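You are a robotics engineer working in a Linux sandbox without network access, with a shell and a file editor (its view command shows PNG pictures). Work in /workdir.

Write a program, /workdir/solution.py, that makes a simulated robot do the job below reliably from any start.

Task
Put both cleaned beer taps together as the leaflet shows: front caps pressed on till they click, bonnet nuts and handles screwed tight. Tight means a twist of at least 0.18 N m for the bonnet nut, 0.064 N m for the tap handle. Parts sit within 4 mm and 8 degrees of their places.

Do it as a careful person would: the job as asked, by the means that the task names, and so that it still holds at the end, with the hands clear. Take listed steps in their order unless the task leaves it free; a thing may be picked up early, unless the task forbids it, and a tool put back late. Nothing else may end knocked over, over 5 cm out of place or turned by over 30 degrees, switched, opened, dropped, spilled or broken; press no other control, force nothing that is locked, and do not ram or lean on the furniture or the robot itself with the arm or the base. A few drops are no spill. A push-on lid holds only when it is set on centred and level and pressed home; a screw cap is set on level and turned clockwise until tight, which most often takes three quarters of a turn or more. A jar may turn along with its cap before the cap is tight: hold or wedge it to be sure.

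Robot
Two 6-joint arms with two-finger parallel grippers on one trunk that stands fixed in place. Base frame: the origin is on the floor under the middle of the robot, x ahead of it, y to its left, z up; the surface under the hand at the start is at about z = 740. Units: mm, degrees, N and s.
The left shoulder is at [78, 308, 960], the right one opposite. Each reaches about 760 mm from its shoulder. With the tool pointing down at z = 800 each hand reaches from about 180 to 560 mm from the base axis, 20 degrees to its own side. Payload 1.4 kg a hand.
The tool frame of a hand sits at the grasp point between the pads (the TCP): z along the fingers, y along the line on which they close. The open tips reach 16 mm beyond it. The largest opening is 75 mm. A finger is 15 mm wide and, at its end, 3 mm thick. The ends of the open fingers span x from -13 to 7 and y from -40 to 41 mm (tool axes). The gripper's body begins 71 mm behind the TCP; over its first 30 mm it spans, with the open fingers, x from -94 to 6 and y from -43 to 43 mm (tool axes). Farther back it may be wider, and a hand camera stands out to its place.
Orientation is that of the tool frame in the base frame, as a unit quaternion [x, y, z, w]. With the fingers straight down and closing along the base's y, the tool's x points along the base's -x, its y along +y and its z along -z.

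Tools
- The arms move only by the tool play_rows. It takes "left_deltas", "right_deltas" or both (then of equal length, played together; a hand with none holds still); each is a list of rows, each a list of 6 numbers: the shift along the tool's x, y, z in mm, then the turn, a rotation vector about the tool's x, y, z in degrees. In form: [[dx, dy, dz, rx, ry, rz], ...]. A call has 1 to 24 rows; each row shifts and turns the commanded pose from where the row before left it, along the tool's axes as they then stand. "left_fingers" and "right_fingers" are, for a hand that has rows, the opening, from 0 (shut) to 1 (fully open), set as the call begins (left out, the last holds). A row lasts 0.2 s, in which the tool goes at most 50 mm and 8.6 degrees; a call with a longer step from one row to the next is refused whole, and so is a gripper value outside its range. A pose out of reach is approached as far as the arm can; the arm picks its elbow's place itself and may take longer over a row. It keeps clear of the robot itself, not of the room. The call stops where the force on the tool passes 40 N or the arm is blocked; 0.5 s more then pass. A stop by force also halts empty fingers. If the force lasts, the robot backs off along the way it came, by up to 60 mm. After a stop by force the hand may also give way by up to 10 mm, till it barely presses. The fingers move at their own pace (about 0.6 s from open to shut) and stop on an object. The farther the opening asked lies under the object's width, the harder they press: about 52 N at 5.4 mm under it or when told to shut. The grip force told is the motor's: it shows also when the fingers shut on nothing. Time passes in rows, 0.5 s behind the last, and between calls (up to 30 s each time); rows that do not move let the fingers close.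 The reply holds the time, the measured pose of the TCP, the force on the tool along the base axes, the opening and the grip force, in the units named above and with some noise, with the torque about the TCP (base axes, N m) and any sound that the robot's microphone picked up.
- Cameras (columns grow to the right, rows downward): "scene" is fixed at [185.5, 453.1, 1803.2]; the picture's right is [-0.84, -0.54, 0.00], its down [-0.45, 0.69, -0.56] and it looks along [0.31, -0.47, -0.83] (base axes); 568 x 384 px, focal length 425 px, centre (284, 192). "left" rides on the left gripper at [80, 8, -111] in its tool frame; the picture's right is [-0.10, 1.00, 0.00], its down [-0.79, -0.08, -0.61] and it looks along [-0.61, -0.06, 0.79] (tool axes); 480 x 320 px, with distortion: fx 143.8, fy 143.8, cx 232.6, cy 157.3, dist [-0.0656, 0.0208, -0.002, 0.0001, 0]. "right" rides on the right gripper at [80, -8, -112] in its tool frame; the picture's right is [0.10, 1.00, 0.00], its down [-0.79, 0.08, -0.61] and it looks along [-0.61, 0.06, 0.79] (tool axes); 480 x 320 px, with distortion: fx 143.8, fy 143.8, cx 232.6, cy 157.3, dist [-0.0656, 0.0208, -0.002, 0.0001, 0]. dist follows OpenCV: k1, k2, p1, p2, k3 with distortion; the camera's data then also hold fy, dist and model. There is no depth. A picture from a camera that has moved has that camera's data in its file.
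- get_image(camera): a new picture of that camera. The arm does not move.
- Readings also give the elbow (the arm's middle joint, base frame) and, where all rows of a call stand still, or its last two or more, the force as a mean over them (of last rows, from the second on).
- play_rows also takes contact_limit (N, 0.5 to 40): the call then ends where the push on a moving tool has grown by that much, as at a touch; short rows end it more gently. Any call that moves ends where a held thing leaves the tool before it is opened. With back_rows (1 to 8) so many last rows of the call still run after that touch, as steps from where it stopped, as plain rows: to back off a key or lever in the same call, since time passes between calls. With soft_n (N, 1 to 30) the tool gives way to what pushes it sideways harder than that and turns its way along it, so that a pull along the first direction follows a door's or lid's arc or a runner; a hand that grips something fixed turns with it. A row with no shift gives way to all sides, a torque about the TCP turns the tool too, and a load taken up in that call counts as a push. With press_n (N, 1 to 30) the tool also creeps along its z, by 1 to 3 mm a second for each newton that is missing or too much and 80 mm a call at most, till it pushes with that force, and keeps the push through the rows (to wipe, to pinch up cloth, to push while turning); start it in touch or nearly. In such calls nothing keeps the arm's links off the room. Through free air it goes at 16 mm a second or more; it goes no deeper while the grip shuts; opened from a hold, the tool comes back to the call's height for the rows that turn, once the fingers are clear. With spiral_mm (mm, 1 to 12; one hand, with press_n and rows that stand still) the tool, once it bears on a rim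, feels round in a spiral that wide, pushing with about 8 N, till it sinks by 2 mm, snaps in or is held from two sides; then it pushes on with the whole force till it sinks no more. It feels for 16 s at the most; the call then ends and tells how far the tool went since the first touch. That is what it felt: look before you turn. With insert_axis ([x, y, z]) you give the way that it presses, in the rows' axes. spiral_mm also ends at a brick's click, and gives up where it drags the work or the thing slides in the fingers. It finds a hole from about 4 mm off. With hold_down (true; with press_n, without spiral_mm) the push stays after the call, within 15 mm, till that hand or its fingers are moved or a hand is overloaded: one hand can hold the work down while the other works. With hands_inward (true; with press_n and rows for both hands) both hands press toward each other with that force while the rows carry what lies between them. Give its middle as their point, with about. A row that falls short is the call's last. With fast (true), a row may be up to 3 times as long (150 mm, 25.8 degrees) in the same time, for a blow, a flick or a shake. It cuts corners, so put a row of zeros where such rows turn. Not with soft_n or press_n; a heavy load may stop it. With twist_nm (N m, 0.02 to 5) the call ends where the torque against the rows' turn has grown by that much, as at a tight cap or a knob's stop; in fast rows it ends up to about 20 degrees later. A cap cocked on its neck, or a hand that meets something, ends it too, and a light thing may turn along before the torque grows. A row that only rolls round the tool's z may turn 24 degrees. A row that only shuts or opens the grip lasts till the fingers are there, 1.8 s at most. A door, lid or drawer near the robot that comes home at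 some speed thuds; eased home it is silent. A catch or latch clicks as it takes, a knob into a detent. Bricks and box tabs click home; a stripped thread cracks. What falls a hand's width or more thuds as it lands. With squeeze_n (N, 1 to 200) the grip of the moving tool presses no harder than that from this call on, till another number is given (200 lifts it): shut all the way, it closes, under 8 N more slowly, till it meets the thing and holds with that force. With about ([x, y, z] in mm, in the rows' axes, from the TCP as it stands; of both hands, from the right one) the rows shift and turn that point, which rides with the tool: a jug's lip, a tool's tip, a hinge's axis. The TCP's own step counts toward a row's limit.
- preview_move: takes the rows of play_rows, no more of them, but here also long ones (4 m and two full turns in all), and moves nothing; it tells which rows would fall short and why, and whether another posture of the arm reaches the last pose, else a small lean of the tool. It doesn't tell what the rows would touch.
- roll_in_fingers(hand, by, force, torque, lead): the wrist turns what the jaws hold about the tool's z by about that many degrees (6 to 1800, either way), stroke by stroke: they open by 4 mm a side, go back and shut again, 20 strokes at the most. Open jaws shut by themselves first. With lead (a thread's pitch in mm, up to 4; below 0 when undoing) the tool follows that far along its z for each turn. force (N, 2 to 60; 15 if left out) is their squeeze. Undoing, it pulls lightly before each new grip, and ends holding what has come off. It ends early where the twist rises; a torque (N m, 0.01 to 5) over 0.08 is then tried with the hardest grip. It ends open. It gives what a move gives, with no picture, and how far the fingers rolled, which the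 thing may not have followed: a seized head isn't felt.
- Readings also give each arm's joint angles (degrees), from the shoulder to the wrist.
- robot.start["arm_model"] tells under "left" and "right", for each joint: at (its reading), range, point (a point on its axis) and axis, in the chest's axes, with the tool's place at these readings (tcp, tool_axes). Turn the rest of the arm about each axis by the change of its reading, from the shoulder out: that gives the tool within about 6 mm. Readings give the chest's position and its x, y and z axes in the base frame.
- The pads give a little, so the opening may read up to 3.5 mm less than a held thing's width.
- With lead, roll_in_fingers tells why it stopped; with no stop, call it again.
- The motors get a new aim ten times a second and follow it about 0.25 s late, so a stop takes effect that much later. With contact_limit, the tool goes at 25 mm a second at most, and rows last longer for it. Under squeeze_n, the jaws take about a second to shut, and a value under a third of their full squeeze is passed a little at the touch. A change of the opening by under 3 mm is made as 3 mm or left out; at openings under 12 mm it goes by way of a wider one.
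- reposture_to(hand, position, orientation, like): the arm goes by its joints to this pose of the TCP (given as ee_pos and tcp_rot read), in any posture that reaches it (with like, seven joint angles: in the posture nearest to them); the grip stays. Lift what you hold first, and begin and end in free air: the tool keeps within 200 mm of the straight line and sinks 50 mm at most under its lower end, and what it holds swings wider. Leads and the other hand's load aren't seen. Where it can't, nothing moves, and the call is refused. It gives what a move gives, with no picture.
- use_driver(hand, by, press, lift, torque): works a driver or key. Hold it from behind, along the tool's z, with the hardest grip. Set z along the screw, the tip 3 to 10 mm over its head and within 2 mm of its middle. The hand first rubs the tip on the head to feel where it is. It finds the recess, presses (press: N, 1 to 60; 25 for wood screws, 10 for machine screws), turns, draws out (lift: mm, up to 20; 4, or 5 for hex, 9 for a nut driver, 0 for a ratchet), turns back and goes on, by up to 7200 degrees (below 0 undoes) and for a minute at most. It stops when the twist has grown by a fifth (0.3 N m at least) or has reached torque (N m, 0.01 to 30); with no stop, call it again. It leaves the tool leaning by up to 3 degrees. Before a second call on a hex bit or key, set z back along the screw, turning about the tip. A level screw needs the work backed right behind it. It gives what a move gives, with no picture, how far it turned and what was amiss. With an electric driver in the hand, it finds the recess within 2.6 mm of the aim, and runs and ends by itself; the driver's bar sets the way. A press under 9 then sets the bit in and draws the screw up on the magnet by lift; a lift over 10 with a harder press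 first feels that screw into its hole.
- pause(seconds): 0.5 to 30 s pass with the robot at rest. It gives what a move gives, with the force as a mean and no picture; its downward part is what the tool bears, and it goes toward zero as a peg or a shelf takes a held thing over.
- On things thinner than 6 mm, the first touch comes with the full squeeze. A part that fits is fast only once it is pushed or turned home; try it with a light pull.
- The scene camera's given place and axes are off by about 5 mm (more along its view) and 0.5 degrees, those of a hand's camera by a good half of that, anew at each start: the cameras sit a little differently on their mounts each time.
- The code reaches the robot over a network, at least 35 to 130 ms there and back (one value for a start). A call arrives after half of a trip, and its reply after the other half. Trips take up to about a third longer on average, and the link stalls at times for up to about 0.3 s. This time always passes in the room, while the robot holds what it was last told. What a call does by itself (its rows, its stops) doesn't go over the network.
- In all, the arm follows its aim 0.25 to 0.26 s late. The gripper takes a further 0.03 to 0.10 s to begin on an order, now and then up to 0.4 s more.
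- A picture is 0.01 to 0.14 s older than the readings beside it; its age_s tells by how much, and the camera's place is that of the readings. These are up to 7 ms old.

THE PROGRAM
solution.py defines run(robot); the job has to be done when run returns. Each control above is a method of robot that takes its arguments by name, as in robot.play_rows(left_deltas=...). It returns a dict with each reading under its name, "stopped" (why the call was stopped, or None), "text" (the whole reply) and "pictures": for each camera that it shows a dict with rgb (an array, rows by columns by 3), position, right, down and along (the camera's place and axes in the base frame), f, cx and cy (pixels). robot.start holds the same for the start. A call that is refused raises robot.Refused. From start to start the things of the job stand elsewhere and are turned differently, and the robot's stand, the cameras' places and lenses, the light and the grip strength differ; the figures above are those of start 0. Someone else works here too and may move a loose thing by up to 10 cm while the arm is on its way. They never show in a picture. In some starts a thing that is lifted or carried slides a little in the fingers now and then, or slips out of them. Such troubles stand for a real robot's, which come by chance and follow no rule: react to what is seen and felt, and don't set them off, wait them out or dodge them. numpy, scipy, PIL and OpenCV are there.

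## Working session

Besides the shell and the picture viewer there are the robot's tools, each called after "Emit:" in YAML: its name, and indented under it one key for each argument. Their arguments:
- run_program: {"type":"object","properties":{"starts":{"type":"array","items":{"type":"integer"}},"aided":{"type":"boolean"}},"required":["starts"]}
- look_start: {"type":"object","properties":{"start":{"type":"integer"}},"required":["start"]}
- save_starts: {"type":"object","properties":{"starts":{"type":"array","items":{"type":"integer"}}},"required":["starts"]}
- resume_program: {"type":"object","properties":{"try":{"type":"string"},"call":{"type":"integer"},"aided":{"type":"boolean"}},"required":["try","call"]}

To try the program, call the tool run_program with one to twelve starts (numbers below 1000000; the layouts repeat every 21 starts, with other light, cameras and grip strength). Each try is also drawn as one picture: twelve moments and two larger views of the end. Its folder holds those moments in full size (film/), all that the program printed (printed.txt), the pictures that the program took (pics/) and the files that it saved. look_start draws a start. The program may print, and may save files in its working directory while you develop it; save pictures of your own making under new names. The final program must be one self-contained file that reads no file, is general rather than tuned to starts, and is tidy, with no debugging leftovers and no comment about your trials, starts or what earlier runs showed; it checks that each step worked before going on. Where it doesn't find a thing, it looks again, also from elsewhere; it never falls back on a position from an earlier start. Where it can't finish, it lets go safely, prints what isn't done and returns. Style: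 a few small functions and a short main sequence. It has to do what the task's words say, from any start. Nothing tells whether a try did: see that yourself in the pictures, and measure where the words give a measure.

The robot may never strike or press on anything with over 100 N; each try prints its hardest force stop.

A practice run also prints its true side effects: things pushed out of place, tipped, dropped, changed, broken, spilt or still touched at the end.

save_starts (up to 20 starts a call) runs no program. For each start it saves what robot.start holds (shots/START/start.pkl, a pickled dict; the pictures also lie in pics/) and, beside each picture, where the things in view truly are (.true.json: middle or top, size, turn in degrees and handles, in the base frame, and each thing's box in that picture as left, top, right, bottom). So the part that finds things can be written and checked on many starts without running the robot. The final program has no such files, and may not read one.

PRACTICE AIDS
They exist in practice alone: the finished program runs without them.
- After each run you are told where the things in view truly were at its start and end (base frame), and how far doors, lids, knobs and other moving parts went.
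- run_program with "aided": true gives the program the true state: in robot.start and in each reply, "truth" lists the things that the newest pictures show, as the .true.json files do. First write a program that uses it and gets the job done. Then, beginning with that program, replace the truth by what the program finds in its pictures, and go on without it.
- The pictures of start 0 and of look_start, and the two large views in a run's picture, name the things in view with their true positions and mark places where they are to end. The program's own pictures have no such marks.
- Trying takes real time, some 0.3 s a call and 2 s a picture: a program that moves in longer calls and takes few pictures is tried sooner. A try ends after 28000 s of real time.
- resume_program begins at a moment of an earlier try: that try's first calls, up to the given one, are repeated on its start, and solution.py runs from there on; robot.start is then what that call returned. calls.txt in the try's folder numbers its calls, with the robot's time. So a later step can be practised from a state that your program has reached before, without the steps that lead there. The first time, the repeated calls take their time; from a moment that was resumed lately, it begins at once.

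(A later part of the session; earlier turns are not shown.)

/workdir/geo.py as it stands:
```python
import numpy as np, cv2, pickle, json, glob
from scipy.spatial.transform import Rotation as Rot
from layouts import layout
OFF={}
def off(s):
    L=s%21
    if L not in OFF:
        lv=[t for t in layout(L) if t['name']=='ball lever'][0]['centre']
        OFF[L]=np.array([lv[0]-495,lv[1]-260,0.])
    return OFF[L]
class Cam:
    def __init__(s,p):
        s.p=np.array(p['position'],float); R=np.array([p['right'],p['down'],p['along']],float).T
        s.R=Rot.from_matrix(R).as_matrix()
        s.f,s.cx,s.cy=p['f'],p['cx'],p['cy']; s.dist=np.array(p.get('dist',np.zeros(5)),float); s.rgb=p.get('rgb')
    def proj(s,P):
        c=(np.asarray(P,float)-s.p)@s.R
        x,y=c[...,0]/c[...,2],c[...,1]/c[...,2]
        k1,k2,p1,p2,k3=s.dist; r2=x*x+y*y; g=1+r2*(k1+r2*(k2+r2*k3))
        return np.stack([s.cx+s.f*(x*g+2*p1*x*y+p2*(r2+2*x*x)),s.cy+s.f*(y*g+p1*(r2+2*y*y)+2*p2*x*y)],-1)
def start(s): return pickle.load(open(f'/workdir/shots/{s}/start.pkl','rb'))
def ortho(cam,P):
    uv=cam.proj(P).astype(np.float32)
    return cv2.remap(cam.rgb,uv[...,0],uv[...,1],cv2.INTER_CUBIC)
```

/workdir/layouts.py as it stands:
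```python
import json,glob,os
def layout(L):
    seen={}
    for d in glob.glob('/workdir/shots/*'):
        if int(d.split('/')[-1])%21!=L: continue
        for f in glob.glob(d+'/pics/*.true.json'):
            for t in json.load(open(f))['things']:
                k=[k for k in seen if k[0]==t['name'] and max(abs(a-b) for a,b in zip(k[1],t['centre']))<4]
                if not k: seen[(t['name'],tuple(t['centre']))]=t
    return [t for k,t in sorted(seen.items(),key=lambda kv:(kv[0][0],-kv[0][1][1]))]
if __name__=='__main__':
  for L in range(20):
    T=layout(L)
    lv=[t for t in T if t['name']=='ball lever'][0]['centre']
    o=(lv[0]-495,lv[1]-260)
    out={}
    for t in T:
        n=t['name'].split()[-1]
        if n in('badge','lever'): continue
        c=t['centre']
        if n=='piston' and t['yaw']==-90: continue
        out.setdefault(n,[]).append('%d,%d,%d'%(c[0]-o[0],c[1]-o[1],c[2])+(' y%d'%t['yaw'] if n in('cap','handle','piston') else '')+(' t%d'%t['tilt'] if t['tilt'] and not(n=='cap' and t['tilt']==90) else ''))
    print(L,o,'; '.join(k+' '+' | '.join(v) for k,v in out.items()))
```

```bash
cd /workdir && cat src/arm.py src/move.py
```

```text
# ---------------------------------------------------------------- the arms

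JOINTS = [0, 1, 3, 4, 5, 6]


class Trouble(Exception):
    """A step did not go as planned."""


def wrapped(angle):
    return (angle + 180) % 360 - 180


class Chain:
    """Kinematics of one arm as its motors see it, in the robot's base frame."""

    def __init__(self, start, name):
        model = start["arm_model"][name]
        chest = frame(start["chest position"], np.transpose(start["chest axes"]))
        self.at = np.array(model["at"])[JOINTS]
        self.limits = np.array(model["range"])[JOINTS].T
        self.points = apply(chest, model["point"])[JOINTS]
        self.axes = unit(np.array(model["axis"])[JOINTS] @ chest[:3, :3].T)
        self.tcp = chest @ frame(model["tcp"], Rotation.from_matrix(np.transpose(model["tool_axes"])).as_matrix())

    def links(self, q):
        """Tool pose, and the joints' points and axes."""
        T, points, axes = np.eye(4), [], []
        for point, axis, angle in zip(self.points, self.axes, q - self.at):
            points.append(apply(T, point))
            axes.append(T[:3, :3] @ axis)
            R = turn(axis * angle)
            T = T @ frame(point - R @ point, R)
        return T @ self.tcp, np.array(points), np.array(axes)

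    def pose(self, q):
        return self.links(q)[0]

    def jacobian(self, q, at=(0, 0, 0)):
        T, points, axes = self.links(q)
        return np.vstack([np.radians(np.cross(axes, apply(T, at) - points)).T, axes.T])

    def load(self, q):
        """Torque of the arm's own weight on each joint, N m."""
        T, p, axes = self.links(q)
        centres = np.array([p[0], (p[1] + p[2]) / 2, (p[2] + p[3]) / 2, (p[3] + p[4]) / 2, p[5], apply(T, (-42, 0, -100))])
        weights = np.triu(np.ones((6, 6))) * vec(0, 1.47, .98, .47, .4, .7) * 9.81e-3
        levers = weights @ centres - weights.sum(1)[:, None] * p
        return levers[:, 0] * axes[:, 1] - levers[:, 1] * axes[:, 0]

    def solve(self, T):
        """Joint angles for one or many tool poses, and the degrees left to the nearest limit."""
        p, axes = self.points, self.axes
        wrist = p[5] + axes[5] * (axes[5] @ (p[4] - p[5]))

        def in_plane(T):
            """The wrist's place and axes in the arm's upright plane, as complex numbers."""
            M = T @ inv(self.tcp)
            w, roll = M[..., :3, :3] @ wrist + M[..., :3, 3] - p[0], M[..., :3, :3] @ axes[5]
            out = unit(w * (1, 1, 0))
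            flat = lambda v: (v * out).sum(-1) + 1j * v[..., 2]
            pitch = flat(roll) / abs(flat(roll))
            swing = np.einsum("...i,...ij->...j", out * pitch.imag[..., None] - Z * pitch.real[..., None], M[..., :3, :3])
            return (flat, flat(w), pitch, np.arctan2(out[..., 1], out[..., 0]) * np.sign(axes[0, 2]),
                    -np.arcsin((roll * np.cross(Z, out)).sum(-1).clip(-1, 1)),
                    -np.arctan2(np.cross(axes[4], swing) @ axes[5], swing @ axes[4]))

        flat, w0, pitch0, *angles0 = in_plane(self.tcp)
        _, w, pitch, *angles = in_plane(T)
        upper, fore = flat(p[2] - p[1]), flat(p[3] - p[2])
        reach = w - (w0 - flat(p[3] - p[0])) * pitch / pitch0 - flat(p[1] - p[0])
        bend = np.arccos(np.clip((abs(reach) ** 2 - abs(upper) ** 2 - abs(fore) ** 2) / (2 * abs(upper * fore)), -1, 1))
        elbow = bend + np.angle(fore / upper)
        shoulder = -np.angle(reach / (upper + fore * np.exp(-1j * elbow)))
        base, swing, roll = (a - a0 for a, a0 in zip(angles, angles0))
        q = wrapped(self.at + np.degrees(np.stack([base, shoulder, elbow, -np.angle(pitch / pitch0) - shoulder - elbow, swing, roll], -1)))
        return q, np.minimum(np.minimum(q - self.limits[0], self.limits[1] - q).min(-1), (np.degrees(bend) - 12) / 2)


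class Calibration:
    """Kalman filter for where the tool and its camera truly are in the station's frame."""

    BASE, ZERO, BEND, MOUNT, WANDER = (slice(i, i + 6) for i in range(0, 30, 6))
    SPREAD = np.r_[15, 15, 5, .7, .7, 1.5, 1.5, 1.5, 1.5, 2.5, 2, 2, 0, .15, .25, .6, .4, .3,
                   2.5, 2, 3, .35, .35, .35, .8, .8, .8, .2, .2, .2]

    def __init__(self, chain, station, mount):
        self.chain, self.base, self.nominal_mount = chain, inv(station), mount
        self.x, self.P = np.zeros(30), np.diag(self.SPREAD ** 2)
        self.last, self.limits = chain.at, chain.limits.copy()
        self.limits[0, 2] = 8 + chain.solve(shifted(chain.tcp, X * 999))[0][2]  # the elbow stays a little bent

    def tool(self, q, x=None):
        x = self.x if x is None else x
        T = self.chain.pose(q + x[self.ZERO] + x[self.BEND] * self.chain.load(q))
        return nudged(self.base @ nudged(T, x[self.BASE], self.chain.points[0]), x[self.WANDER])

    def mount(self, x=None):
        return nudged(self.nominal_mount, (self.x if x is None else x)[self.MOUNT])

    def rough(self, T):
        """Joint angles and their margins for many poses at once."""
        q, margin = self.chain.solve(inv(nudged(np.eye(4), self.x[self.BASE], self.chain.points[0])) @ inv(self.base) @ T)
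        return q - self.x[self.ZERO], margin - 3

    def solve(self, T, within=2):
        """Joint angles that bring the tool this near to the pose, in mm and degrees."""
        q = self.rough(T)[0]
        for _ in range(3):
            aim = self.chain.pose(q)
            q = np.clip(q + self.chain.solve(aim @ inv(self.tool(q)) @ T)[0] - self.chain.solve(aim)[0], *self.limits)
        if abs(step_to(self.tool(q), T)).max() > within:
            raise Trouble("a pose is out of reach")
        return q

    def travel(self, q):
        """What the model leaves unexplained is forgotten as the arm moves on."""
        keep = np.ones(30)
        keep[self.WANDER] = .9 * np.exp(-norm(q - self.last) / 30)
        self.x, self.last = self.x * keep, q
        self.P = self.P * np.outer(keep, keep) + np.diag(self.SPREAD ** 2 * (1 - keep ** 2))

    def sight(self, picture, shape, camera, x, P):
        """The match of the shape in the picture, and the filter's state after it."""
        picture.pose = camera(x)
        H = np.array([step_to(picture.pose, camera(x + .01 * e)) * 100 for e in np.eye(30)]).T
        S = H @ P @ H.T
        match = Match([picture], shape, np.eye(4), np.linalg.cholesky(S) * 1.3, picture.eye)
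        gain, after = P @ H.T @ inv(S), inv(inv(S) + match.information)
        return match, x + gain @ step_to(picture.pose, inv(match.pose) @ picture.pose), P - gain @ (S - after) @ gain.T

    def learn(self, picture, shape, camera, searches=0):
        """Learns from a shape in whose frame the camera stands at camera(x); searches more widely if it fits badly."""
        best = self.sight(picture, shape, camera, self.x, self.P)
        doubt, good = np.r_[self.SPREAD[self.BASE] * .7, np.zeros(24)], max(.54, best[0].support + .07)
        for _ in range(searches):
            if best[0].support < .54 and best[0].seen > 200:
                other = self.sight(picture, shape, camera, RANDOM.normal(self.x, doubt), self.P + np.diag(doubt ** 2))
                best = other if other[0].support > good else best
        self.support = best[0].support
        if self.support > .4:
            _, self.x, self.P = best
        return self.support > .4


class Arm:
    """Moves one arm to true poses in the station's frame, in spite of the friction in its soft joints."""

    SAG = vec(0, .15, .35, -.15, 0, 0)
    KNEE = vec(.13, .1, .16, .2, .08, .14)
    GAIN = vec(.92, .95, .98, .86, .73, .89)
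    SCATTER = vec(.07, .13, .17, .12, .07, .07)
    STIFFNESS = np.radians(vec(80, 80, 80, 10, 10, 10))

    def __init__(self, robot, side, station):
        self.robot, self.side, self.name = robot, side, "left" if side == LEFT else "right"
        self.chain = Chain(robot.start, self.name)
        self.read(robot.start)
        self.command, self.calls, self.held, self.exit, self.snapped = None, 0, None, None, False
        self.home, self.aside = tool((-230, side * 400, 220), 0, 30), tool((-290, side * 510, 260), side * 30, 10)
        picture = Picture(robot.start["pictures"][self.name])
        self.model = Calibration(self.chain, station, inv(self.chain.pose(self.q)) @ picture.pose)
        self.model.learn(picture, gripper_edges(side), self.model.mount)

    def read(self, reply):
        told = frame(reply[self.name + "_ee_pos"], Rotation.from_quat(reply[self.name + "_tcp_rot"]).as_matrix())
        q = np.array(reply[self.name + "_joint angles"])[JOINTS]
        J = self.chain.jacobian(q)
        self.q = q + np.linalg.solve(J.T @ J + np.eye(6), J.T @ step_to(self.chain.pose(q), told))
        self.reply, self.width = reply, reply[self.name + "_gripper_width"]

    @property
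    def pose(self):
        return self.model.tool(self.q)

    def picture(self, screens):
        """A new picture, placed by the station's edges in it; the calibration learns from it."""
        picture, model = Picture(self.robot.get_image(camera=self.name)["pictures"][self.name]), self.model
        model.travel(self.q)
        picture.screens = screens + [(gripper(round(self.width)), self.pose, 2)]
        picture.placed = model.learn(picture, STATION, lambda x: model.tool(self.q, x) @ model.mount(x), searches=4)
        picture.pose = self.pose @ model.mount()
        picture.screens = [(gripper(round(self.width)), self.pose, 1)]
        return picture

    def friction(self, q):
        """How far each joint's aim has to lead before the joint moves."""
        _, points, axes = self.chain.links(q)
        out = (points[2:4] - points[1]) @ np.cross(axes[1], Z)
        return vec(.42, np.clip(.51 + .00176 * out.sum(), .6, 1.8), .98, .98, .75, .78)

    def call(self, control, **arguments):
        try:
            self.read(getattr(self.robot, control)(**arguments))
        except self.robot.Refused as refusal:
            raise Trouble(refusal)
        self.snapped |= "snap" in self.reply["text"]
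        return self.reply["stopped"]

    def reposture(self, q):
        """Goes by the joints; after this the commanded pose is known exactly."""
        T = self.chain.pose(np.clip(q - self.SAG, *self.chain.limits))
        self.call("reposture_to", hand=self.name, position=T[:3, 3].tolist(), like=np.insert(q, 2, 0).tolist(),
                  orientation=Rotation.from_matrix(T[:3, :3]).as_quat().tolist())
        self.command, self.calls = T, 0

    def rest(self):
        """Takes all strain off the joints."""
        self.reposture(self.q)

    def rows(self, rows, **options):
        stopped = self.call("play_rows", **{self.name + "_deltas": rows}, **options)
        self.calls += 1
        if stopped:
            self.rest()
            raise Trouble(stopped)

    def play(self, aims):
        rows = []
        for q in aims:
            step = step_to(self.command, self.chain.pose(np.clip(q - self.SAG, *self.chain.limits)))
            n = int(max(norm(step[:3]) / 48, norm(step[3:]) / 8.4)) + 1
            for _ in range(n):
                rows.append((step.reshape(2, 3) / n @ self.command[:3, :3]).ravel().tolist())
                self.command = nudged(self.command, step / n)
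        for i in range(0, len(rows), 24):
            self.rows(rows[i:i + 24])

    def fingers(self, opening, squeeze=200):
        self.rows([[0] * 6], squeeze_n=squeeze, **{self.name + "_fingers": min(opening / 75, 1)})

    def run(self, path, relax=True):
        """One set of joint angles for each row; every joint's aim leads by its friction."""
        if relax and self.calls > 12:
            self.rest()
        lead, aims = np.zeros(6), []
        for a, b in zip([self.q, *path], path):
            lead = np.clip(lead + (b - a) / .15, -1, 1)
            aims.append(b + lead * self.friction(b))
        self.play(aims + [aims[-1]] + [path[-1]] * relax)

    def follow(self, poses, relax=True, within=2):
        self.run([self.model.solve(T, within) for T in poses], relax)

    def line(self, goal, speed, within=2):
        start = self.pose
        self.follow([nudged(start, step_to(start, goal) * t) for t in pace([start, goal], speed)], within=within)

    def note_exit(self, direction, distance):
        """Notes how the hand is to leave the tight place it is in or goes into."""
        self.exit = direction, direction @ self.pose[:3, 3] + distance

    def withdraw(self):
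        if self.exit:
            (direction, level), self.exit = self.exit, None
            self.line(shifted(self.pose, direction * max(level - direction @ self.pose[:3, 3], 0)), 12, within=99)

    def bearing(self, q, force, at):
        """How far each joint's aim has to lead for the tool's point `at` to press with this force."""
        return np.degrees(force @ self.chain.jacobian(q, at)[:3]) / 1000 / self.STIFFNESS

    def pulse(self, dq, extra=0):
        """A small step of some joints while the others stick."""
        beyond = self.KNEE * np.log(np.expm1(np.clip(abs(dq) / self.GAIN / self.KNEE, .01, 200)))
        aim = self.q + np.sign(dq) * (self.friction(self.q) + beyond + extra)
        self.play([aim, aim, self.q + dq * .8])

    def best_step(self, error, tolerance, at):
        """Joint step with the least expected error; joints that would only add scatter stay still."""
        J = np.array([step_to(self.pose @ frame(at), self.model.tool(self.q + .1 * e) @ frame(at)) * 10 for e in np.eye(6)]).T
        A, b = J / tolerance[:, None], error / tolerance
        gain = (A ** 2).sum(0)
        best = (b @ b, np.zeros(6))
        for used in map(np.array, list(itertools.product((False, True), repeat=6))[1:]):
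            dq, B = np.zeros(6), A[:, used]
            dq[used] = np.linalg.solve(B.T @ B + np.diag(.04 * gain[used]), B.T @ b)
            cost = ((b - A @ dq) ** 2).sum() + gain[used] @ (self.SCATTER ** 2 + .04 * dq ** 2)[used]
            best = min(best, (cost, dq), key=lambda c: c[0])
        return best[1]

    def settle(self, goal, tolerance, at=PAD, lean=1.2):
        """Pulses until the tool's point `at` is within the tolerance along each axis."""
        tolerance, extra = np.r_[np.broadcast_to(tolerance, 3), [lean] * 3], np.zeros((2, 6))
        for _ in range(8):
            error = step_to(self.pose @ frame(at), goal @ frame(at))
            dq = self.best_step(error, tolerance, at) * (abs(error) > tolerance).any()
            if not dq.any():
                return
            before, way = self.q, (dq > 0).astype(int)
            self.pulse(dq, extra[way, range(6)])
            extra[way, range(6)] += np.clip(.6 * (dq - self.q + before) * np.sign(dq), -.3, .3)
            extra = extra.clip(-.9, .9)
```

```bash
cd /workdir && cat src/vision.py src/find.py
```

```text
# ---------------------------------------------------------------- shapes, and matching them to pictures

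ANY, NOT_GREEN, BRIGHT, DARK = vec(0, 0, 0), vec(1.5, -3, 1.5), vec(.4, .2, .4), vec(-.3, -.4, -.3)


def edge(a, b, n1=X, n2=-X, cue=ANY, trust=1.):
    """Marks along the edge from a to b between faces with the normals n1 and n2; without those, a bare line."""
    a, b = np.array(a, float), np.array(b, float)
    n = int(norm(b - a) / 1.2) + 1
    return np.c_[a + (b - a) * (np.arange(n)[:, None] + .5) / n, np.tile(np.r_[(b - a) / n, n1, n2, cue, trust], (n, 1))]


class Solid:
    """Convex solid. cue: colour weights that are higher inside its outline than outside; trust: weight of its edges."""

    def __init__(self, corners, cue=ANY, trust=1.):
        self.corners, self.cue, self.trust = np.array(corners, float), cue, trust
        hull = ConvexHull(self.corners)
        self.planes = np.unique(hull.equations.round(5), axis=0)
        marks = []
        for i, j in zip(*np.nonzero(hull.neighbors > np.arange(len(hull.neighbors))[:, None])):
            a, b = hull.points[np.delete(hull.simplices[i], j)]
            n1, n2 = hull.equations[[i, hull.neighbors[i, j]], :3]
            if n1 @ n2 < .9999:
                marks.append(edge(a, b, n1, n2, cue, trust))
        self.marks = np.vstack(marks)


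def box(x, y, z, *look):
    return Solid(list(itertools.product(x, y, z)), *look)


def rod(a, b, radii, *look, sides=20):
    """Cylinder or cone from a to b."""
    a, b = np.array(a, float), np.array(b, float)
    u, v = np.linalg.svd([b - a])[2][1:]
    ring = np.array([u * np.cos(t) + v * np.sin(t) for t in np.arange(sides) * 2 * np.pi / sides])
    radii = np.broadcast_to(radii, 2)
    return Solid(np.vstack([a + radii[0] * ring, b + radii[1] * ring]), *look)


class Shape:
    """Rigid set of solids and bare lines."""

    def __init__(self, solids, lines=()):
        self.solids = solids
        self.marks = np.vstack([np.zeros((0, 16))] + [s.marks for s in solids if s.trust] + list(lines))
        self.balls = np.reshape([np.r_[s.corners.mean(0), norm(s.corners - s.corners.mean(0)).max()] for s in solids], (-1, 4))

    def hides(self, eye, points, margin):
        """Which points lie behind a solid grown by margin."""
        hidden = np.zeros(len(points), bool)
        rays, centres = unit(points - eye), self.balls[:, :3] - eye
        near = (centres ** 2).sum(1) - np.maximum(rays @ centres.T, 0) ** 2 < (self.balls[:, 3] + 2 * abs(margin)) ** 2
        for i in np.flatnonzero(near.any(0)):
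            planes, chosen = self.solids[i].planes, near[:, i]
            a = (planes[:, :3] @ eye + planes[:, 3] - margin)[:, None]
            b = planes[:, :3] @ points[chosen].T + planes[:, 3:] - margin
            t = a / (a - b + 1e-9)
            enter = np.where(a > 0, np.where(b < 0, t, 2), 0).max(0)
            hidden[chosen] |= enter < np.where((a < 0) & (b > 0), t, 1).min(0)
        return hidden

    def gaps(self, points, most):
        """Distance of each point from the solids, told up to most."""
        gaps = np.full(len(points), float(most))
        near = cdist(self.balls[:, :3], points) < self.balls[:, 3:] + most
        for i in np.flatnonzero(near.any(1)):
            planes, chosen = self.solids[i].planes, near[i]
            gaps[chosen] = np.minimum(gaps[chosen], (planes[:, :3] @ points[chosen].T + planes[:, 3:]).max(0))
        return gaps


class Picture:
    """A picture with its camera's pose; screens lists the (shape, pose, margin) that block parts of the view."""

    def __init__(self, shot):
        self.rgb = shot["rgb"].astype(np.float32)
        self.pose = frame(shot["position"], Rotation.from_matrix(np.transpose([shot["right"], shot["down"], shot["along"]])).as_matrix())
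        self.f, self.centre = shot["f"], vec(shot["cx"], shot["cy"])
        self.dist = np.array(shot.get("dist", np.zeros(5)), float)
        self.screens = []

    @property
    def eye(self):
        return self.pose[:3, 3]

    def pixels(self, points):
        """Where the points show; far outside for those that the lens cannot see."""
        c = (points - self.eye) @ self.pose[:3, :3]
        depth = np.maximum(c[..., 2], np.hypot(c[..., 0], c[..., 1]) / 2.6)
        x, y = c[..., 0] / depth, c[..., 1] / depth
        k1, k2, p1, p2, k3 = self.dist
        r2 = x * x + y * y
        g = 1 + r2 * (k1 + r2 * (k2 + r2 * k3))
        return self.centre + self.f * np.stack([x * g + 2 * p1 * x * y + p2 * (r2 + 2 * x * x),
                                                y * g + p1 * (r2 + 2 * y * y) + 2 * p2 * x * y], -1)

    def inside(self, uv, border=3):
        return ((uv > border) & (uv < vec(*self.rgb.shape[1::-1]) - 1 - border)).all(-1)

    def screened(self, points):
        hidden = np.zeros(len(points), bool)
        for shape, pose, margin in self.screens:
            hidden |= shape.hides(local(pose, self.eye), local(pose, points), margin)
        return hidden

    def toward(self, point, radius):
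        """The picture with only those screens that matter near this point."""
        view = copy.copy(self)
        view.screens = [(shape, pose, margin) for shape, pose, margin in self.screens
                        if shape.hides(local(pose, self.eye), local(pose, [point]), radius)[0]]
        return view

    def colours(self, uv):
        flat = uv.reshape(len(uv), -1, 2).astype(np.float32)
        return cv2.remap(self.rgb, flat, None, cv2.INTER_CUBIC, borderMode=cv2.BORDER_REPLICATE).reshape(uv.shape[:-1] + (3,))

    def outline(self, shape, pose, most):
        """Visible edge points of a shape: places, pixels, outward normals in the picture, cues and trusts."""
        eye, m = local(pose, self.eye), shape.marks
        sight = unit(eye - m[:, :3])
        facing = np.c_[(sight * m[:, 6:9]).sum(1), (sight * m[:, 9:12]).sum(1)]
        rim = facing[:, 0] * facing[:, 1] < 0
        keep = rim | ((facing.min(1) > 0) & ((m[:, 6:9] * m[:, 9:12]).sum(1) < .8))
        m, rim = m[keep], rim[keep]
        points = apply(pose, m[:, :3])
        uv = self.pixels(points)
        along = self.pixels(apply(pose, m[:, :3] + m[:, 3:6] * .1)) - uv
        length = norm(along) * 10 * self.inside(uv)
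        spacing = max(1.5, length.sum() / most)
        i = np.flatnonzero(np.diff(np.cumsum(length) // spacing, prepend=0))
        i = i[~(shape.hides(eye, m[i, :3], -.1) | self.screened(points[i]))]
        normals = unit(along[i])[:, ::-1] * (1, -1)
        outward = self.pixels(apply(pose, m[i, :3] + .1 * (m[i, 6:9] + m[i, 9:12]))) - uv[i]
        normals *= np.where((outward * normals).sum(1) < 0, -1, 1)[:, None]
        return points[i], uv[i], normals, m[i, 12:15] * rim[i, None], m[i, 15] * np.where(rim[i], 1, .6) * spacing / 1.5

    def edges_across(self, uv, normals, cues, reach):
        """Offsets and strengths of the clearest edges on each normal."""
        s = np.arange(-reach - 2, reach + 2.01, .5)
        sideways = normals[:, None, None, ::-1] * (1, -1) * vec(-1, 0, 1)[:, None]
        strip = self.colours(uv[:, None, None] + s[:, None, None] * normals[:, None, None] + sideways)
        profile = strip.mean(2)
        slope = gaussian_filter1d(profile, 1.1, axis=1, order=1) * 2
        size = np.where(cues.any(1)[:, None], -(slope * cues[:, None]).sum(2), norm(slope) / 1.7)
        askew = (norm(strip[:, :, 2] - strip[:, :, 0]) / 2 / (norm(slope) + 3)) ** 2
        contrast = np.maximum(size - 1.5, 0) / (profile.mean(2) + 40)
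        a, b, c = size[:, :-2], size[:, 1:-1], size[:, 2:]
        strength = (contrast / (contrast + .05) * np.exp(-askew / .3))[:, 1:-1] * ((b > a) & (b >= c))
        offset = s[1:-1] + .25 * (a - c) / np.minimum(a - 2 * b + c, -1e-6)
        best = np.argsort(-strength, 1)[:, :2 + int(reach / 4)]
        return np.take_along_axis(offset, best, 1), np.take_along_axis(strength, best, 1)


def align(A, offsets, strengths, trust, seeds, widths):
    """Climbs from each seed x to where the shifts A x meet edges; gives the best x, its score and the edges' weights."""
    x = seeds
    squares = (A[:, :, None] * A[:, None]).reshape(len(A), -1)
    for width in widths:
        miss = offsets - (x @ A.T)[..., None]
        pull = strengths * np.exp(-.5 * np.minimum((miss / width) ** 2, 50))
        total = pull.sum(2) + .15
        weight = (1 - .15 / total) * trust
        score = np.log(total / .15) @ trust - (x ** 2).sum(1) / 2
        H = (weight @ squares).reshape(len(x), x.shape[1], -1) / width ** 2 + np.eye(x.shape[1])
        g = ((pull * miss).sum(2) / total * trust) @ A / width ** 2 - x
        x = x + np.linalg.solve(H, g[..., None])[..., 0]
    best = score.argmax()
    return x[best], score[best], weight[best]


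class Match:
    """Pose of a shape from its edges in pictures. The columns of freedom are the steps by which it may be off."""

    def __init__(self, pictures, shape, pose, freedom, pivot=None, most=700, limits=(24, 5, 1.5)):
        self.pose, self.step, self.support, self.seen, self.score = pose, np.zeros(6), 0, 0, 0
        self.information = np.zeros((6, 6))
        pivot = pose[:3, 3] if pivot is None else pivot
        x = np.zeros(freedom.shape[1])
        for limit in limits:
            views = [(p,) + p.outline(shape, self.pose, most / len(pictures) * (.6 if limit > 5 else 1)) for p in pictures]
            views = [v for v in views if len(v[1])]
            if not views:
                return
            J = np.vstack([self.shifts(p, points, uv, normals, pivot + self.step[:3]) for p, points, uv, normals, *_ in views])
            A = J @ freedom
            spread = np.percentile(norm(A), 80)
            reach = np.clip(np.ceil(3 * spread), 1.5, limit)
            offsets, strengths = map(np.vstack, zip(*[p.edges_across(uv, normals, cues, reach) for p, _, uv, normals, cues, _ in views]))
            trust = np.concatenate([v[-1] for v in views])
            self.seen = trust.sum()
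            trust = trust * min(.5, 100 / trust.sum())
            seeds = x + RANDOM.normal(size=(1 + int(8 * reach) * (limit > 5), len(x))) * 1.2
            seeds[0] = x
            widths = np.r_[np.geomspace(max(reach / 4, .6), .6, 8), .5, .5]
            x, self.score, weight = align(A, offsets + (A @ x)[:, None], strengths, trust, seeds, widths)
            self.step = freedom @ x
            self.pose = nudged(pose, self.step, pivot)
        self.information = J.T @ (J * weight[:, None]) / .5 ** 2
        self.support = weight.sum() / trust.sum()
        self.views, self.weight = views, weight / trust

    @staticmethod
    def shifts(picture, points, uv, normals, pivot):
        """How far each edge point moves along its normal for a unit step of the shape."""
        slope = ((picture.pixels(points + .05 * np.eye(3)[:, None]) - uv) * normals).sum(2).T / .05
        return np.c_[slope, np.radians(np.cross(points - pivot, slope))]


# ---------------------------------------------------------------- finding the station and the loose parts

TABLE_Z = 740
CELL = 2


def grid(x, y):
    return np.stack(np.meshgrid(np.arange(*x, CELL), np.arange(*y, CELL), 0., indexing="ij"), -1)[:, :, 0]


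GRID = grid((-256, 280), (-580, 580))


def ground(points):
    """Height of the table, the tray or the plate under each point."""
    x, y = points[..., 0], abs(points[..., 1])
    return TRAY_TOP * ((abs(x + 60) < 115) & (abs(y - TRAY_Y) < 100)) + 5.5 * ((abs(x - 41.2) < 50) & (y < 140))


def disc(radius):
    return cv2.getStructuringElement(cv2.MORPH_ELLIPSE, (radius // CELL * 2 + 1,) * 2)


def log_colours(picture, points):
    return np.log(picture.colours(picture.pixels(points)).clip(0) + 15)


def find_station(picture):
    """The station's pose in the robot's frame, from the gaps that its trays and plate leave in the green mat."""
    area, near = grid((50, 950), (-850, 750)) + Z * (TABLE_Z + 8), grid((-240, 140), (-480, 480))
    colours = log_colours(picture, area)
    green = (colours[..., 1] - np.maximum(colours[..., 0], colours[..., 2])).clip(0, .17)
    green = (green - cv2.blur(green, (45, 45))) * picture.inside(picture.pixels(area))
    best = (0, None)
    for yaw in range(-16, 17, 4):
        mat = np.float32(ground(near @ turn(Z * yaw)) == 0)
        _, score, _, (j, i) = cv2.minMaxLoc(cv2.matchTemplate(green, mat - cv2.blur(mat, (45, 45)), cv2.TM_CCORR))
        best = max(best, (score, frame(area[i, j] - near[0, 0] - Z * 8, turn(Z * yaw))), key=lambda b: b[0])
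    pose = Match([picture], STATION, best[1], np.diag([6, 6, 1, .3, .3, 1.5])).pose
    return frame((*pose[:2, 3], TABLE_Z), turn(Z * turn_of(pose[:3, :3])))


class Part:
    def __init__(self, kind, pose, support=1., evidence=0.):
        self.kind, self.pose, self.support, self.evidence = kind, pose, support, evidence
        self.in_hand, self.gripped, self.width, self.misses = None, None, kind.width, 0
        self.fitted, self.sure = False, self.in_holder

    @property
    def place(self):
        return self.pose[:3, 3]

    @property
    def in_holder(self):
        return self.kind.half > 20 and self.place[2] - ground(self.place) > 15

    def overlaps(self, other):
        return any(a.kind.shape.gaps(local(a.pose, [b.place]), 50)[0] < b.kind.balls[0, 3] / 2 for a, b in ((self, other), (other, self)))


class Map:
    """The bench from above. walls: the distance of each cell from large things that stand on the mat."""

    def __init__(self, pictures):
        heights = ground(GRID)
        floor, mat = GRID + Z * heights[..., None], heights == 0
        surfaces = [cv2.erode(np.uint8(heights == h), disc(2)) for h in np.unique(heights)]
        self.layers, bare = [], ~mat
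        for picture in pictures:
            sight = unit(floor - picture.eye)
            seen = picture.inside(picture.pixels(floor)) & (sight[..., 2] < -.33)
            seen[seen] = ~picture.screened(floor[seen] + sight[seen] * 1.5 + Z * 2)
            colours = log_colours(picture, floor)
            light, hue = sum(self.contrast(colours, np.float32(seen * surface)) for surface in surfaces)
            weight = seen * sum(surfaces) * -sight[..., 2] ** 3 * (picture.f / norm(floor - picture.eye)) ** 2
            self.layers.append((np.float32(sight / sight[..., 2:])[..., 1::-1], np.float32(weight), light, hue))
            green = colours @ vec(-.5, 1, -.5)
            bare |= seen & (green > .42 * np.percentile(np.r_[green[seen & mat], .3], 70))
        large = cv2.morphologyEx(np.uint8(~bare & (GRID[..., 0] > 55)), cv2.MORPH_OPEN, disc(30))
        self.walls = cv2.distanceTransform(1 - large, cv2.DIST_L2, 5).clip(0, 200) * CELL

    @staticmethod
    def contrast(colours, mask):
        """How much each cell of a surface differs in light and in hue from the surface around it."""
        trust = mask
        for size in ((51, 51), (41, 41), (25, 25)):
            change = colours - cv2.blur(colours * trust[..., None], size) / (cv2.blur(trust, size)[..., None] + 1e-6)
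            light = change @ np.full(3, 1 / 3, np.float32)
            hue = norm(change - light[..., None])
            trust = mask / (1 + ((np.maximum(light, -.7 * light) ** 2 + 9 * hue ** 2) / .15 ** 2) ** 2)
        return mask * np.array([light, hue])

    def solid(self, height, dark):
        """How surely something fills each cell at this height; dark weighs what is darker than the ground."""
        cells, sums = np.float32((GRID - GRID[0, 0])[..., 1::-1]), 0
        for slope, weight, light, hue in self.layers:
            odd = np.maximum((1 - dark) * light, -dark * light) ** 2 + (4 * hue) ** 2
            sums = sums + cv2.remap(np.dstack([weight * np.log(.05 + odd / (odd + .05)), weight]),
                                    (cells - height * slope) / CELL, None, cv2.INTER_LINEAR)
        return np.exp((sums[..., 0] - .03) / (sums[..., 1] + .01))

    def blobs(self, kind, rests, height, dark):
        """The poses in which a part would fill a blob, the likeliest first."""
        solid, scores = self.solid(height, dark), []
        for rest in rests:
            inner = np.zeros((2 * int(kind.half / CELL) + 17,) * 2, np.float32)
            for piece in kind.shape.solids:
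                cells = apply(rest, piece.corners)[:, 1::-1] / CELL + len(inner) // 2
                cv2.fillConvexPoly(inner, cv2.convexHull(np.int32(cells * 16)), 1, shift=4)
            outer = cv2.dilate(inner, disc(8)) - inner
            scores.append(cv2.filter2D(solid, -1, inner / inner.sum() - outer / outer.sum()))
        scores = np.float32(scores) * (self.walls > 8)
        best = scores.max(0)
        peaks = np.argwhere((best == cv2.dilate(best, disc(14))) & (best > .08))
        return [resting(kind, rests[scores[:, i, j].argmax()], GRID[i, j]) for i, j in sorted(peaks, key=lambda p: -best[tuple(p)])]


def rests(kind, step):
    """The ways in which a part can lie, at headings a step apart."""
    return [spin(Z * yaw) @ spin(-Y * tilt) for tilt in kind.tilts
            for yaw in range(0, 1 if tilt % 180 == 0 else 180 if kind in RINGS and tilt == 90 else 360, step)]


def resting(kind, rest, place):
    return shifted(rest, vec(*place[:2], ground(place) - apply(rest, kind.corners)[:, 2].min()))


def locate(pictures, kind, pose, spread, **options):
    """The part of this kind that rests near this pose."""
    upright = abs(pose[2, 2]) > .995
    freedom = (1, 1, .2, .3, .3, .001 if kind.round else 1) if upright else (1, 1, .7, 1.5, 1.5, 4 if kind.half < 20 else 2)
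    match = Match(pictures, kind.shape, pose, np.diag(freedom) * spread, **options)
    return Part(kind, match.pose, match.support, (match.support - .22) * match.seen ** .5)


def identify(pictures, kind, pose):
    """The part that fits best where one like this seemed to be."""
    place = pose[:3, 3]
    if kind in RINGS + CUPS:
        guesses = [(k, resting(k, rest, place)) for k in kind.like for rest in rests(k, 30 if k is CAP else 45)]
    elif place[2] - ground(place) < 15:
        guesses = [(kind, nudged(pose, vec(*pose[:3, 2] * along, 0, 0, yaw))) for along in (-14, 0, 14) for yaw in (0, 180)]
    else:
        guesses = [(kind, nudged(pose, vec(0, 0, 0, 0, 0, yaw))) for yaw in ((0,) if kind.round else (-15, 0, 15))]
    pictures = [p for p in pictures if p.inside(p.pixels(place), 8) and not p.screened(place[None] + Z * 5)[0]]
    pictures = [p.toward(place, 15 + kind.half) for p in sorted(pictures, key=lambda p: norm(p.eye - place))[:4]]
    rough = [locate(pictures, *guess, 3 + kind.half / 20, most=240, limits=(16, 3)) for guess in guesses]
    fine = [locate(pictures, part.kind, part.pose, 1.5) for part in sorted(rough, key=lambda part: -part.evidence)[:3]]
    return max(fine, key=lambda part: part.evidence)


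def holders(side):
    """Where the parts stand that have a holder on the tray."""
    y = side * TRAY_Y
    return [(PISTON, frame((-130, y + 60, 27)) @ AHEAD), (LEVER, frame((-60, y + 60, 48))),
            (HANDLE, frame((12, y + 60, 57))), (BADGE, frame((12, y - 40, 47)))]


def find_parts(pictures, known):
    """The walls on the bench, and the known parts with those that the pictures show."""
    parts = list(known)

    def missing(kind):
        return max(2 * len(kind.like) - sum(part.kind in kind.like for part in parts), 0)

    def add(candidates):
        for part in sorted(candidates, key=lambda part: -part.evidence):
            if part.support > .3 and missing(part.kind) and not any(map(part.overlaps, parts)):
                parts.append(part)
                for picture in pictures:
                    picture.screens.append((part.kind.shape, part.pose, 1))

    add([identify(pictures, kind, pose) for kind, pose in holders(LEFT) + holders(RIGHT) if missing(kind)])
    bench_map, candidates = Map(pictures), []
    for kind, height, dark in ((COLLAR, 8, .1), (CAP, 21, 0), (HANDLE, 7, .7), (PISTON, 7, .1), (LEVER, 7, .1), (BADGE, 5, .3)):
        if missing(kind):
            poses = bench_map.blobs(kind, rests(kind, 15) if kind.half > 20 else [np.eye(4)], height, dark)
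            poses = [pose for pose in poses if not any(map(Part(kind, pose).overlaps, parts))]
            candidates += [identify(pictures, kind, pose) for pose in poses[:missing(kind) + 8]]
    add(candidates)
    return bench_map.walls, parts
```

```bash
cd /workdir && cat t29.py && cat st.sh && cat sub.py && ls
```

```text
"""t29.py THRESHOLD L...: planner on true layouts; a trailing r reverses lying handles and caps"""
from dev import *
use('base','vision','models','arm','move','find','bench','plan','job')
import geo,os
from layouts import layout
def fmt(v, n=1): return '[' + ' '.join(f'{x:.{n}f}' for x in np.ravel(v)) + ']'
def ang(T): return f"y{np.degrees(np.arctan2(T[1,2],T[0,2])):.0f}p{np.degrees(np.arccos(-T[2,2])):.0f}r{np.degrees(np.arcsin(T[2,1])):.0f}{'F' if T[2,0]>0 else ''}"
R27=['027_start%d'%s for s in (45,46,49,50,51,53,54,57,58,61)]
KINDS = {'valve piston': PISTON, 'front cap': CAP, 'ball lever': LEVER, 'ball washer': WASHER, 'bonnet nut': NUT, 'brass collar': COLLAR, 'tap handle': HANDLE}
HIDDEN={4:(66,-171),7:(90,234),8:(151,125),11:(10,421),12:(114,354),16:(13,168)}
Arm.reposture=lambda *a:None
runs={int(r.split('start')[1])%21:r for r in R27+R28}
def walls(L):
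    return pickle.load(open(f'cache/{runs.get(L,runs[9])}.pkl','rb'))[0]
def bench_of(L,rev=False):
    class R: start=pickle.load(open(f'shots/{L}/start.pkl','rb'))
    O=geo.off(L)+(555,-100,740);globals()['find_station']=lambda p:frame(O)
    b=Bench(R());b.walls=walls(L);b.parts=[p for p in b.parts if p.kind in(LEVER,BADGE)]
    for t in layout(L):
        k=KINDS.get(t['name'])
        if k in(None,LEVER): continue
        c=t['centre']-O;yaw=t['yaw']+90;tilt=t['tilt']
        if k is PISTON: tilt=90
        if k is CAP or (k is HANDLE and tilt>45): yaw=(yaw+90)%180-90+180*rev
        if k in RINGS and 10<tilt<80: yaw=t['yaw']
        if k in RINGS and tilt==180: tilt=0
        if tilt==0: yaw=0
        b.parts.append(Part(k,shifted(spin(Z*yaw)@spin(-Y*tilt),c)))
    if L in HIDDEN: b.parts.append(Part(WASHER,frame((*HIDDEN[L],6))))
    for side in(1,-1):
        if not any(p.kind is PISTON and p.place[1]*side>0 for p in b.parts): b.parts.append(Part(*holders(side)[0]))
    return b
def chain(b,p,seat,first=None):
    o=f'{seat.name} {fmt(p.place,0)} {fmt(p.pose[:3,2])}'
    for k in range(4):
        plan=first if first and not k else plan_fetch(b,p,seat)
        if plan.arm is None: o+=' NONE';break
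        g=plan.grip;T=placing(b,plan.arm,p,g.tool,g.width,plan.target)[1]
        o+=f' | {plan.cost:.0f} {plan.arm.name[0]} g{g.cost:.0f} w{g.width} {"" if g.away is Z else "back "}{ang(plan.pose@g.tool)}>{ang(T@g.tool)}'
        if plan.target is seat: break
        p.pose=plan.target.pose;o+=f' to {fmt(p.place[:2],0)}{fmt(p.pose[:3,2])}t{plan.target.tilt}'
        if first: break
    return o,k,plan
if __name__=='__main__':
  for A in sys.argv[2:]:
    L=int(A.rstrip('r'));b=bench_of(L,A[-1]=='r');t=time.time();out=[]
    for p in cramped(b):
        seat=Seat(p.kind,1 if p.place[1]>0 else -1);out.append('CRAMPED '+chain(b,p,seat,best_plan(b,p,p.pose,free_spots(b,p,seat)))[0])
    for action,seat in leaflet():
        if action is screw:
            a,poses=plan_strokes(b,seat.part,vec(*seat.mouth[:2,3],THREADS[seat.kind][0]))
            seat.part.pose=seat.pose(THREADS[seat.kind][1])
            if len(poses)<13 or sys.argv[1]=='0': out.append(f'screw {seat.name} {a.name} {ang(poses[0])} {len(poses)}')
        if action is push_home: seat.part.pose=seat.pose(27)
        if action is not put_on: continue
        c=[p for p in b.parts if not p.fitted and p.kind is seat.kind]
        if not c: out.append('missing '+seat.name);seat.part=Part(seat.kind,seat.pose());continue
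        p=seat.part=max(c,key=lambda p:seat.side*p.place[1])
        o,k,plan=chain(b,p,seat)
        if k or plan.cost>float(sys.argv[1]): out.append(o)
        p.pose=seat.pose();p.fitted=True
    print(f'L{A} {time.time()-t:.0f}s',*out,sep='\n  ',flush=True)
#!/usr/bin/env python3
"""st.sh RUN STEP [RUN STEP ...] [stop=N]"""
import sys,pickle,zlib,base64
out={};A=[a for a in sys.argv[1:] if '=' not in a];stop=[a[5:] for a in sys.argv if a.startswith('stop=')]
for run,k in zip(A[::2],A[1::2]):
    st=out[f'{run}#{k}']=pickle.load(open(f'/workdir/runs/{run}/log.pkl','rb'))['states'][int(k)];print(run,k,'call',st['n'])
open('/workdir/src/st.py','w').write('\nSTATES = %r\n'%base64.b64encode(zlib.compress(pickle.dumps(out)))+''.join(f'STOP = {s}\n' for s in stop))
def sub(f,a,b):
    f='/workdir/src/%s.py'%f if '.' not in f else f
    s=open(f).read();assert s.count(a)==1,(f,a,s.count(a));open(f,'w').write(s.replace(a,b))
ba.py
body.py
cache
cal10.pkl
cal10b.pkl
cal17.pkl
cal17b.pkl
cal3.pkl
cal3b.pkl
cal9.pkl
cal9b.pkl
db.pkl
dev.py
fit0.py
fit1.pkl
fit1.py
g.pkl
geo.py
h0.pkl
h1.pkl
h2.pkl
kin.py
lag.pkl
lag.py
layouts.py
leaf.py
m2.py
maps.pkl
mk.sh
mont.py
o0.txt
o1.txt
old
pics
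plot.py
runs
sets.pkl
shots
solution.py
src
st.sh
start0
sub.py
t1.py
t10.py
t11.py
t12.py
t13.py
t14.py
t15.py
t16.py
t17.py
t18.py
t19.py
t2.py
t20.py
t21.py
t22.py
t23.py
t24.py
t25.py
t26.py
t27.py
t28.py
t29.py
t3.py
t30.py
t31.py
t32.py
t33.py
t34.py
t35.py
t36.py
t37.py
t38.py
t4.py
t40.py
t41.py
t42.py
t43.py
t44.py
t45.py
t46.py
t47.py
t48.py
t49.py
t5.py
t50.py
t51.py
t52.py
t53.py
t54.py
t55.py
t56.py
t57.py
t58.py
t59.py
t6.py
t7.py
t8.py
t9.py
tl.py
tl2.py
v.py
```

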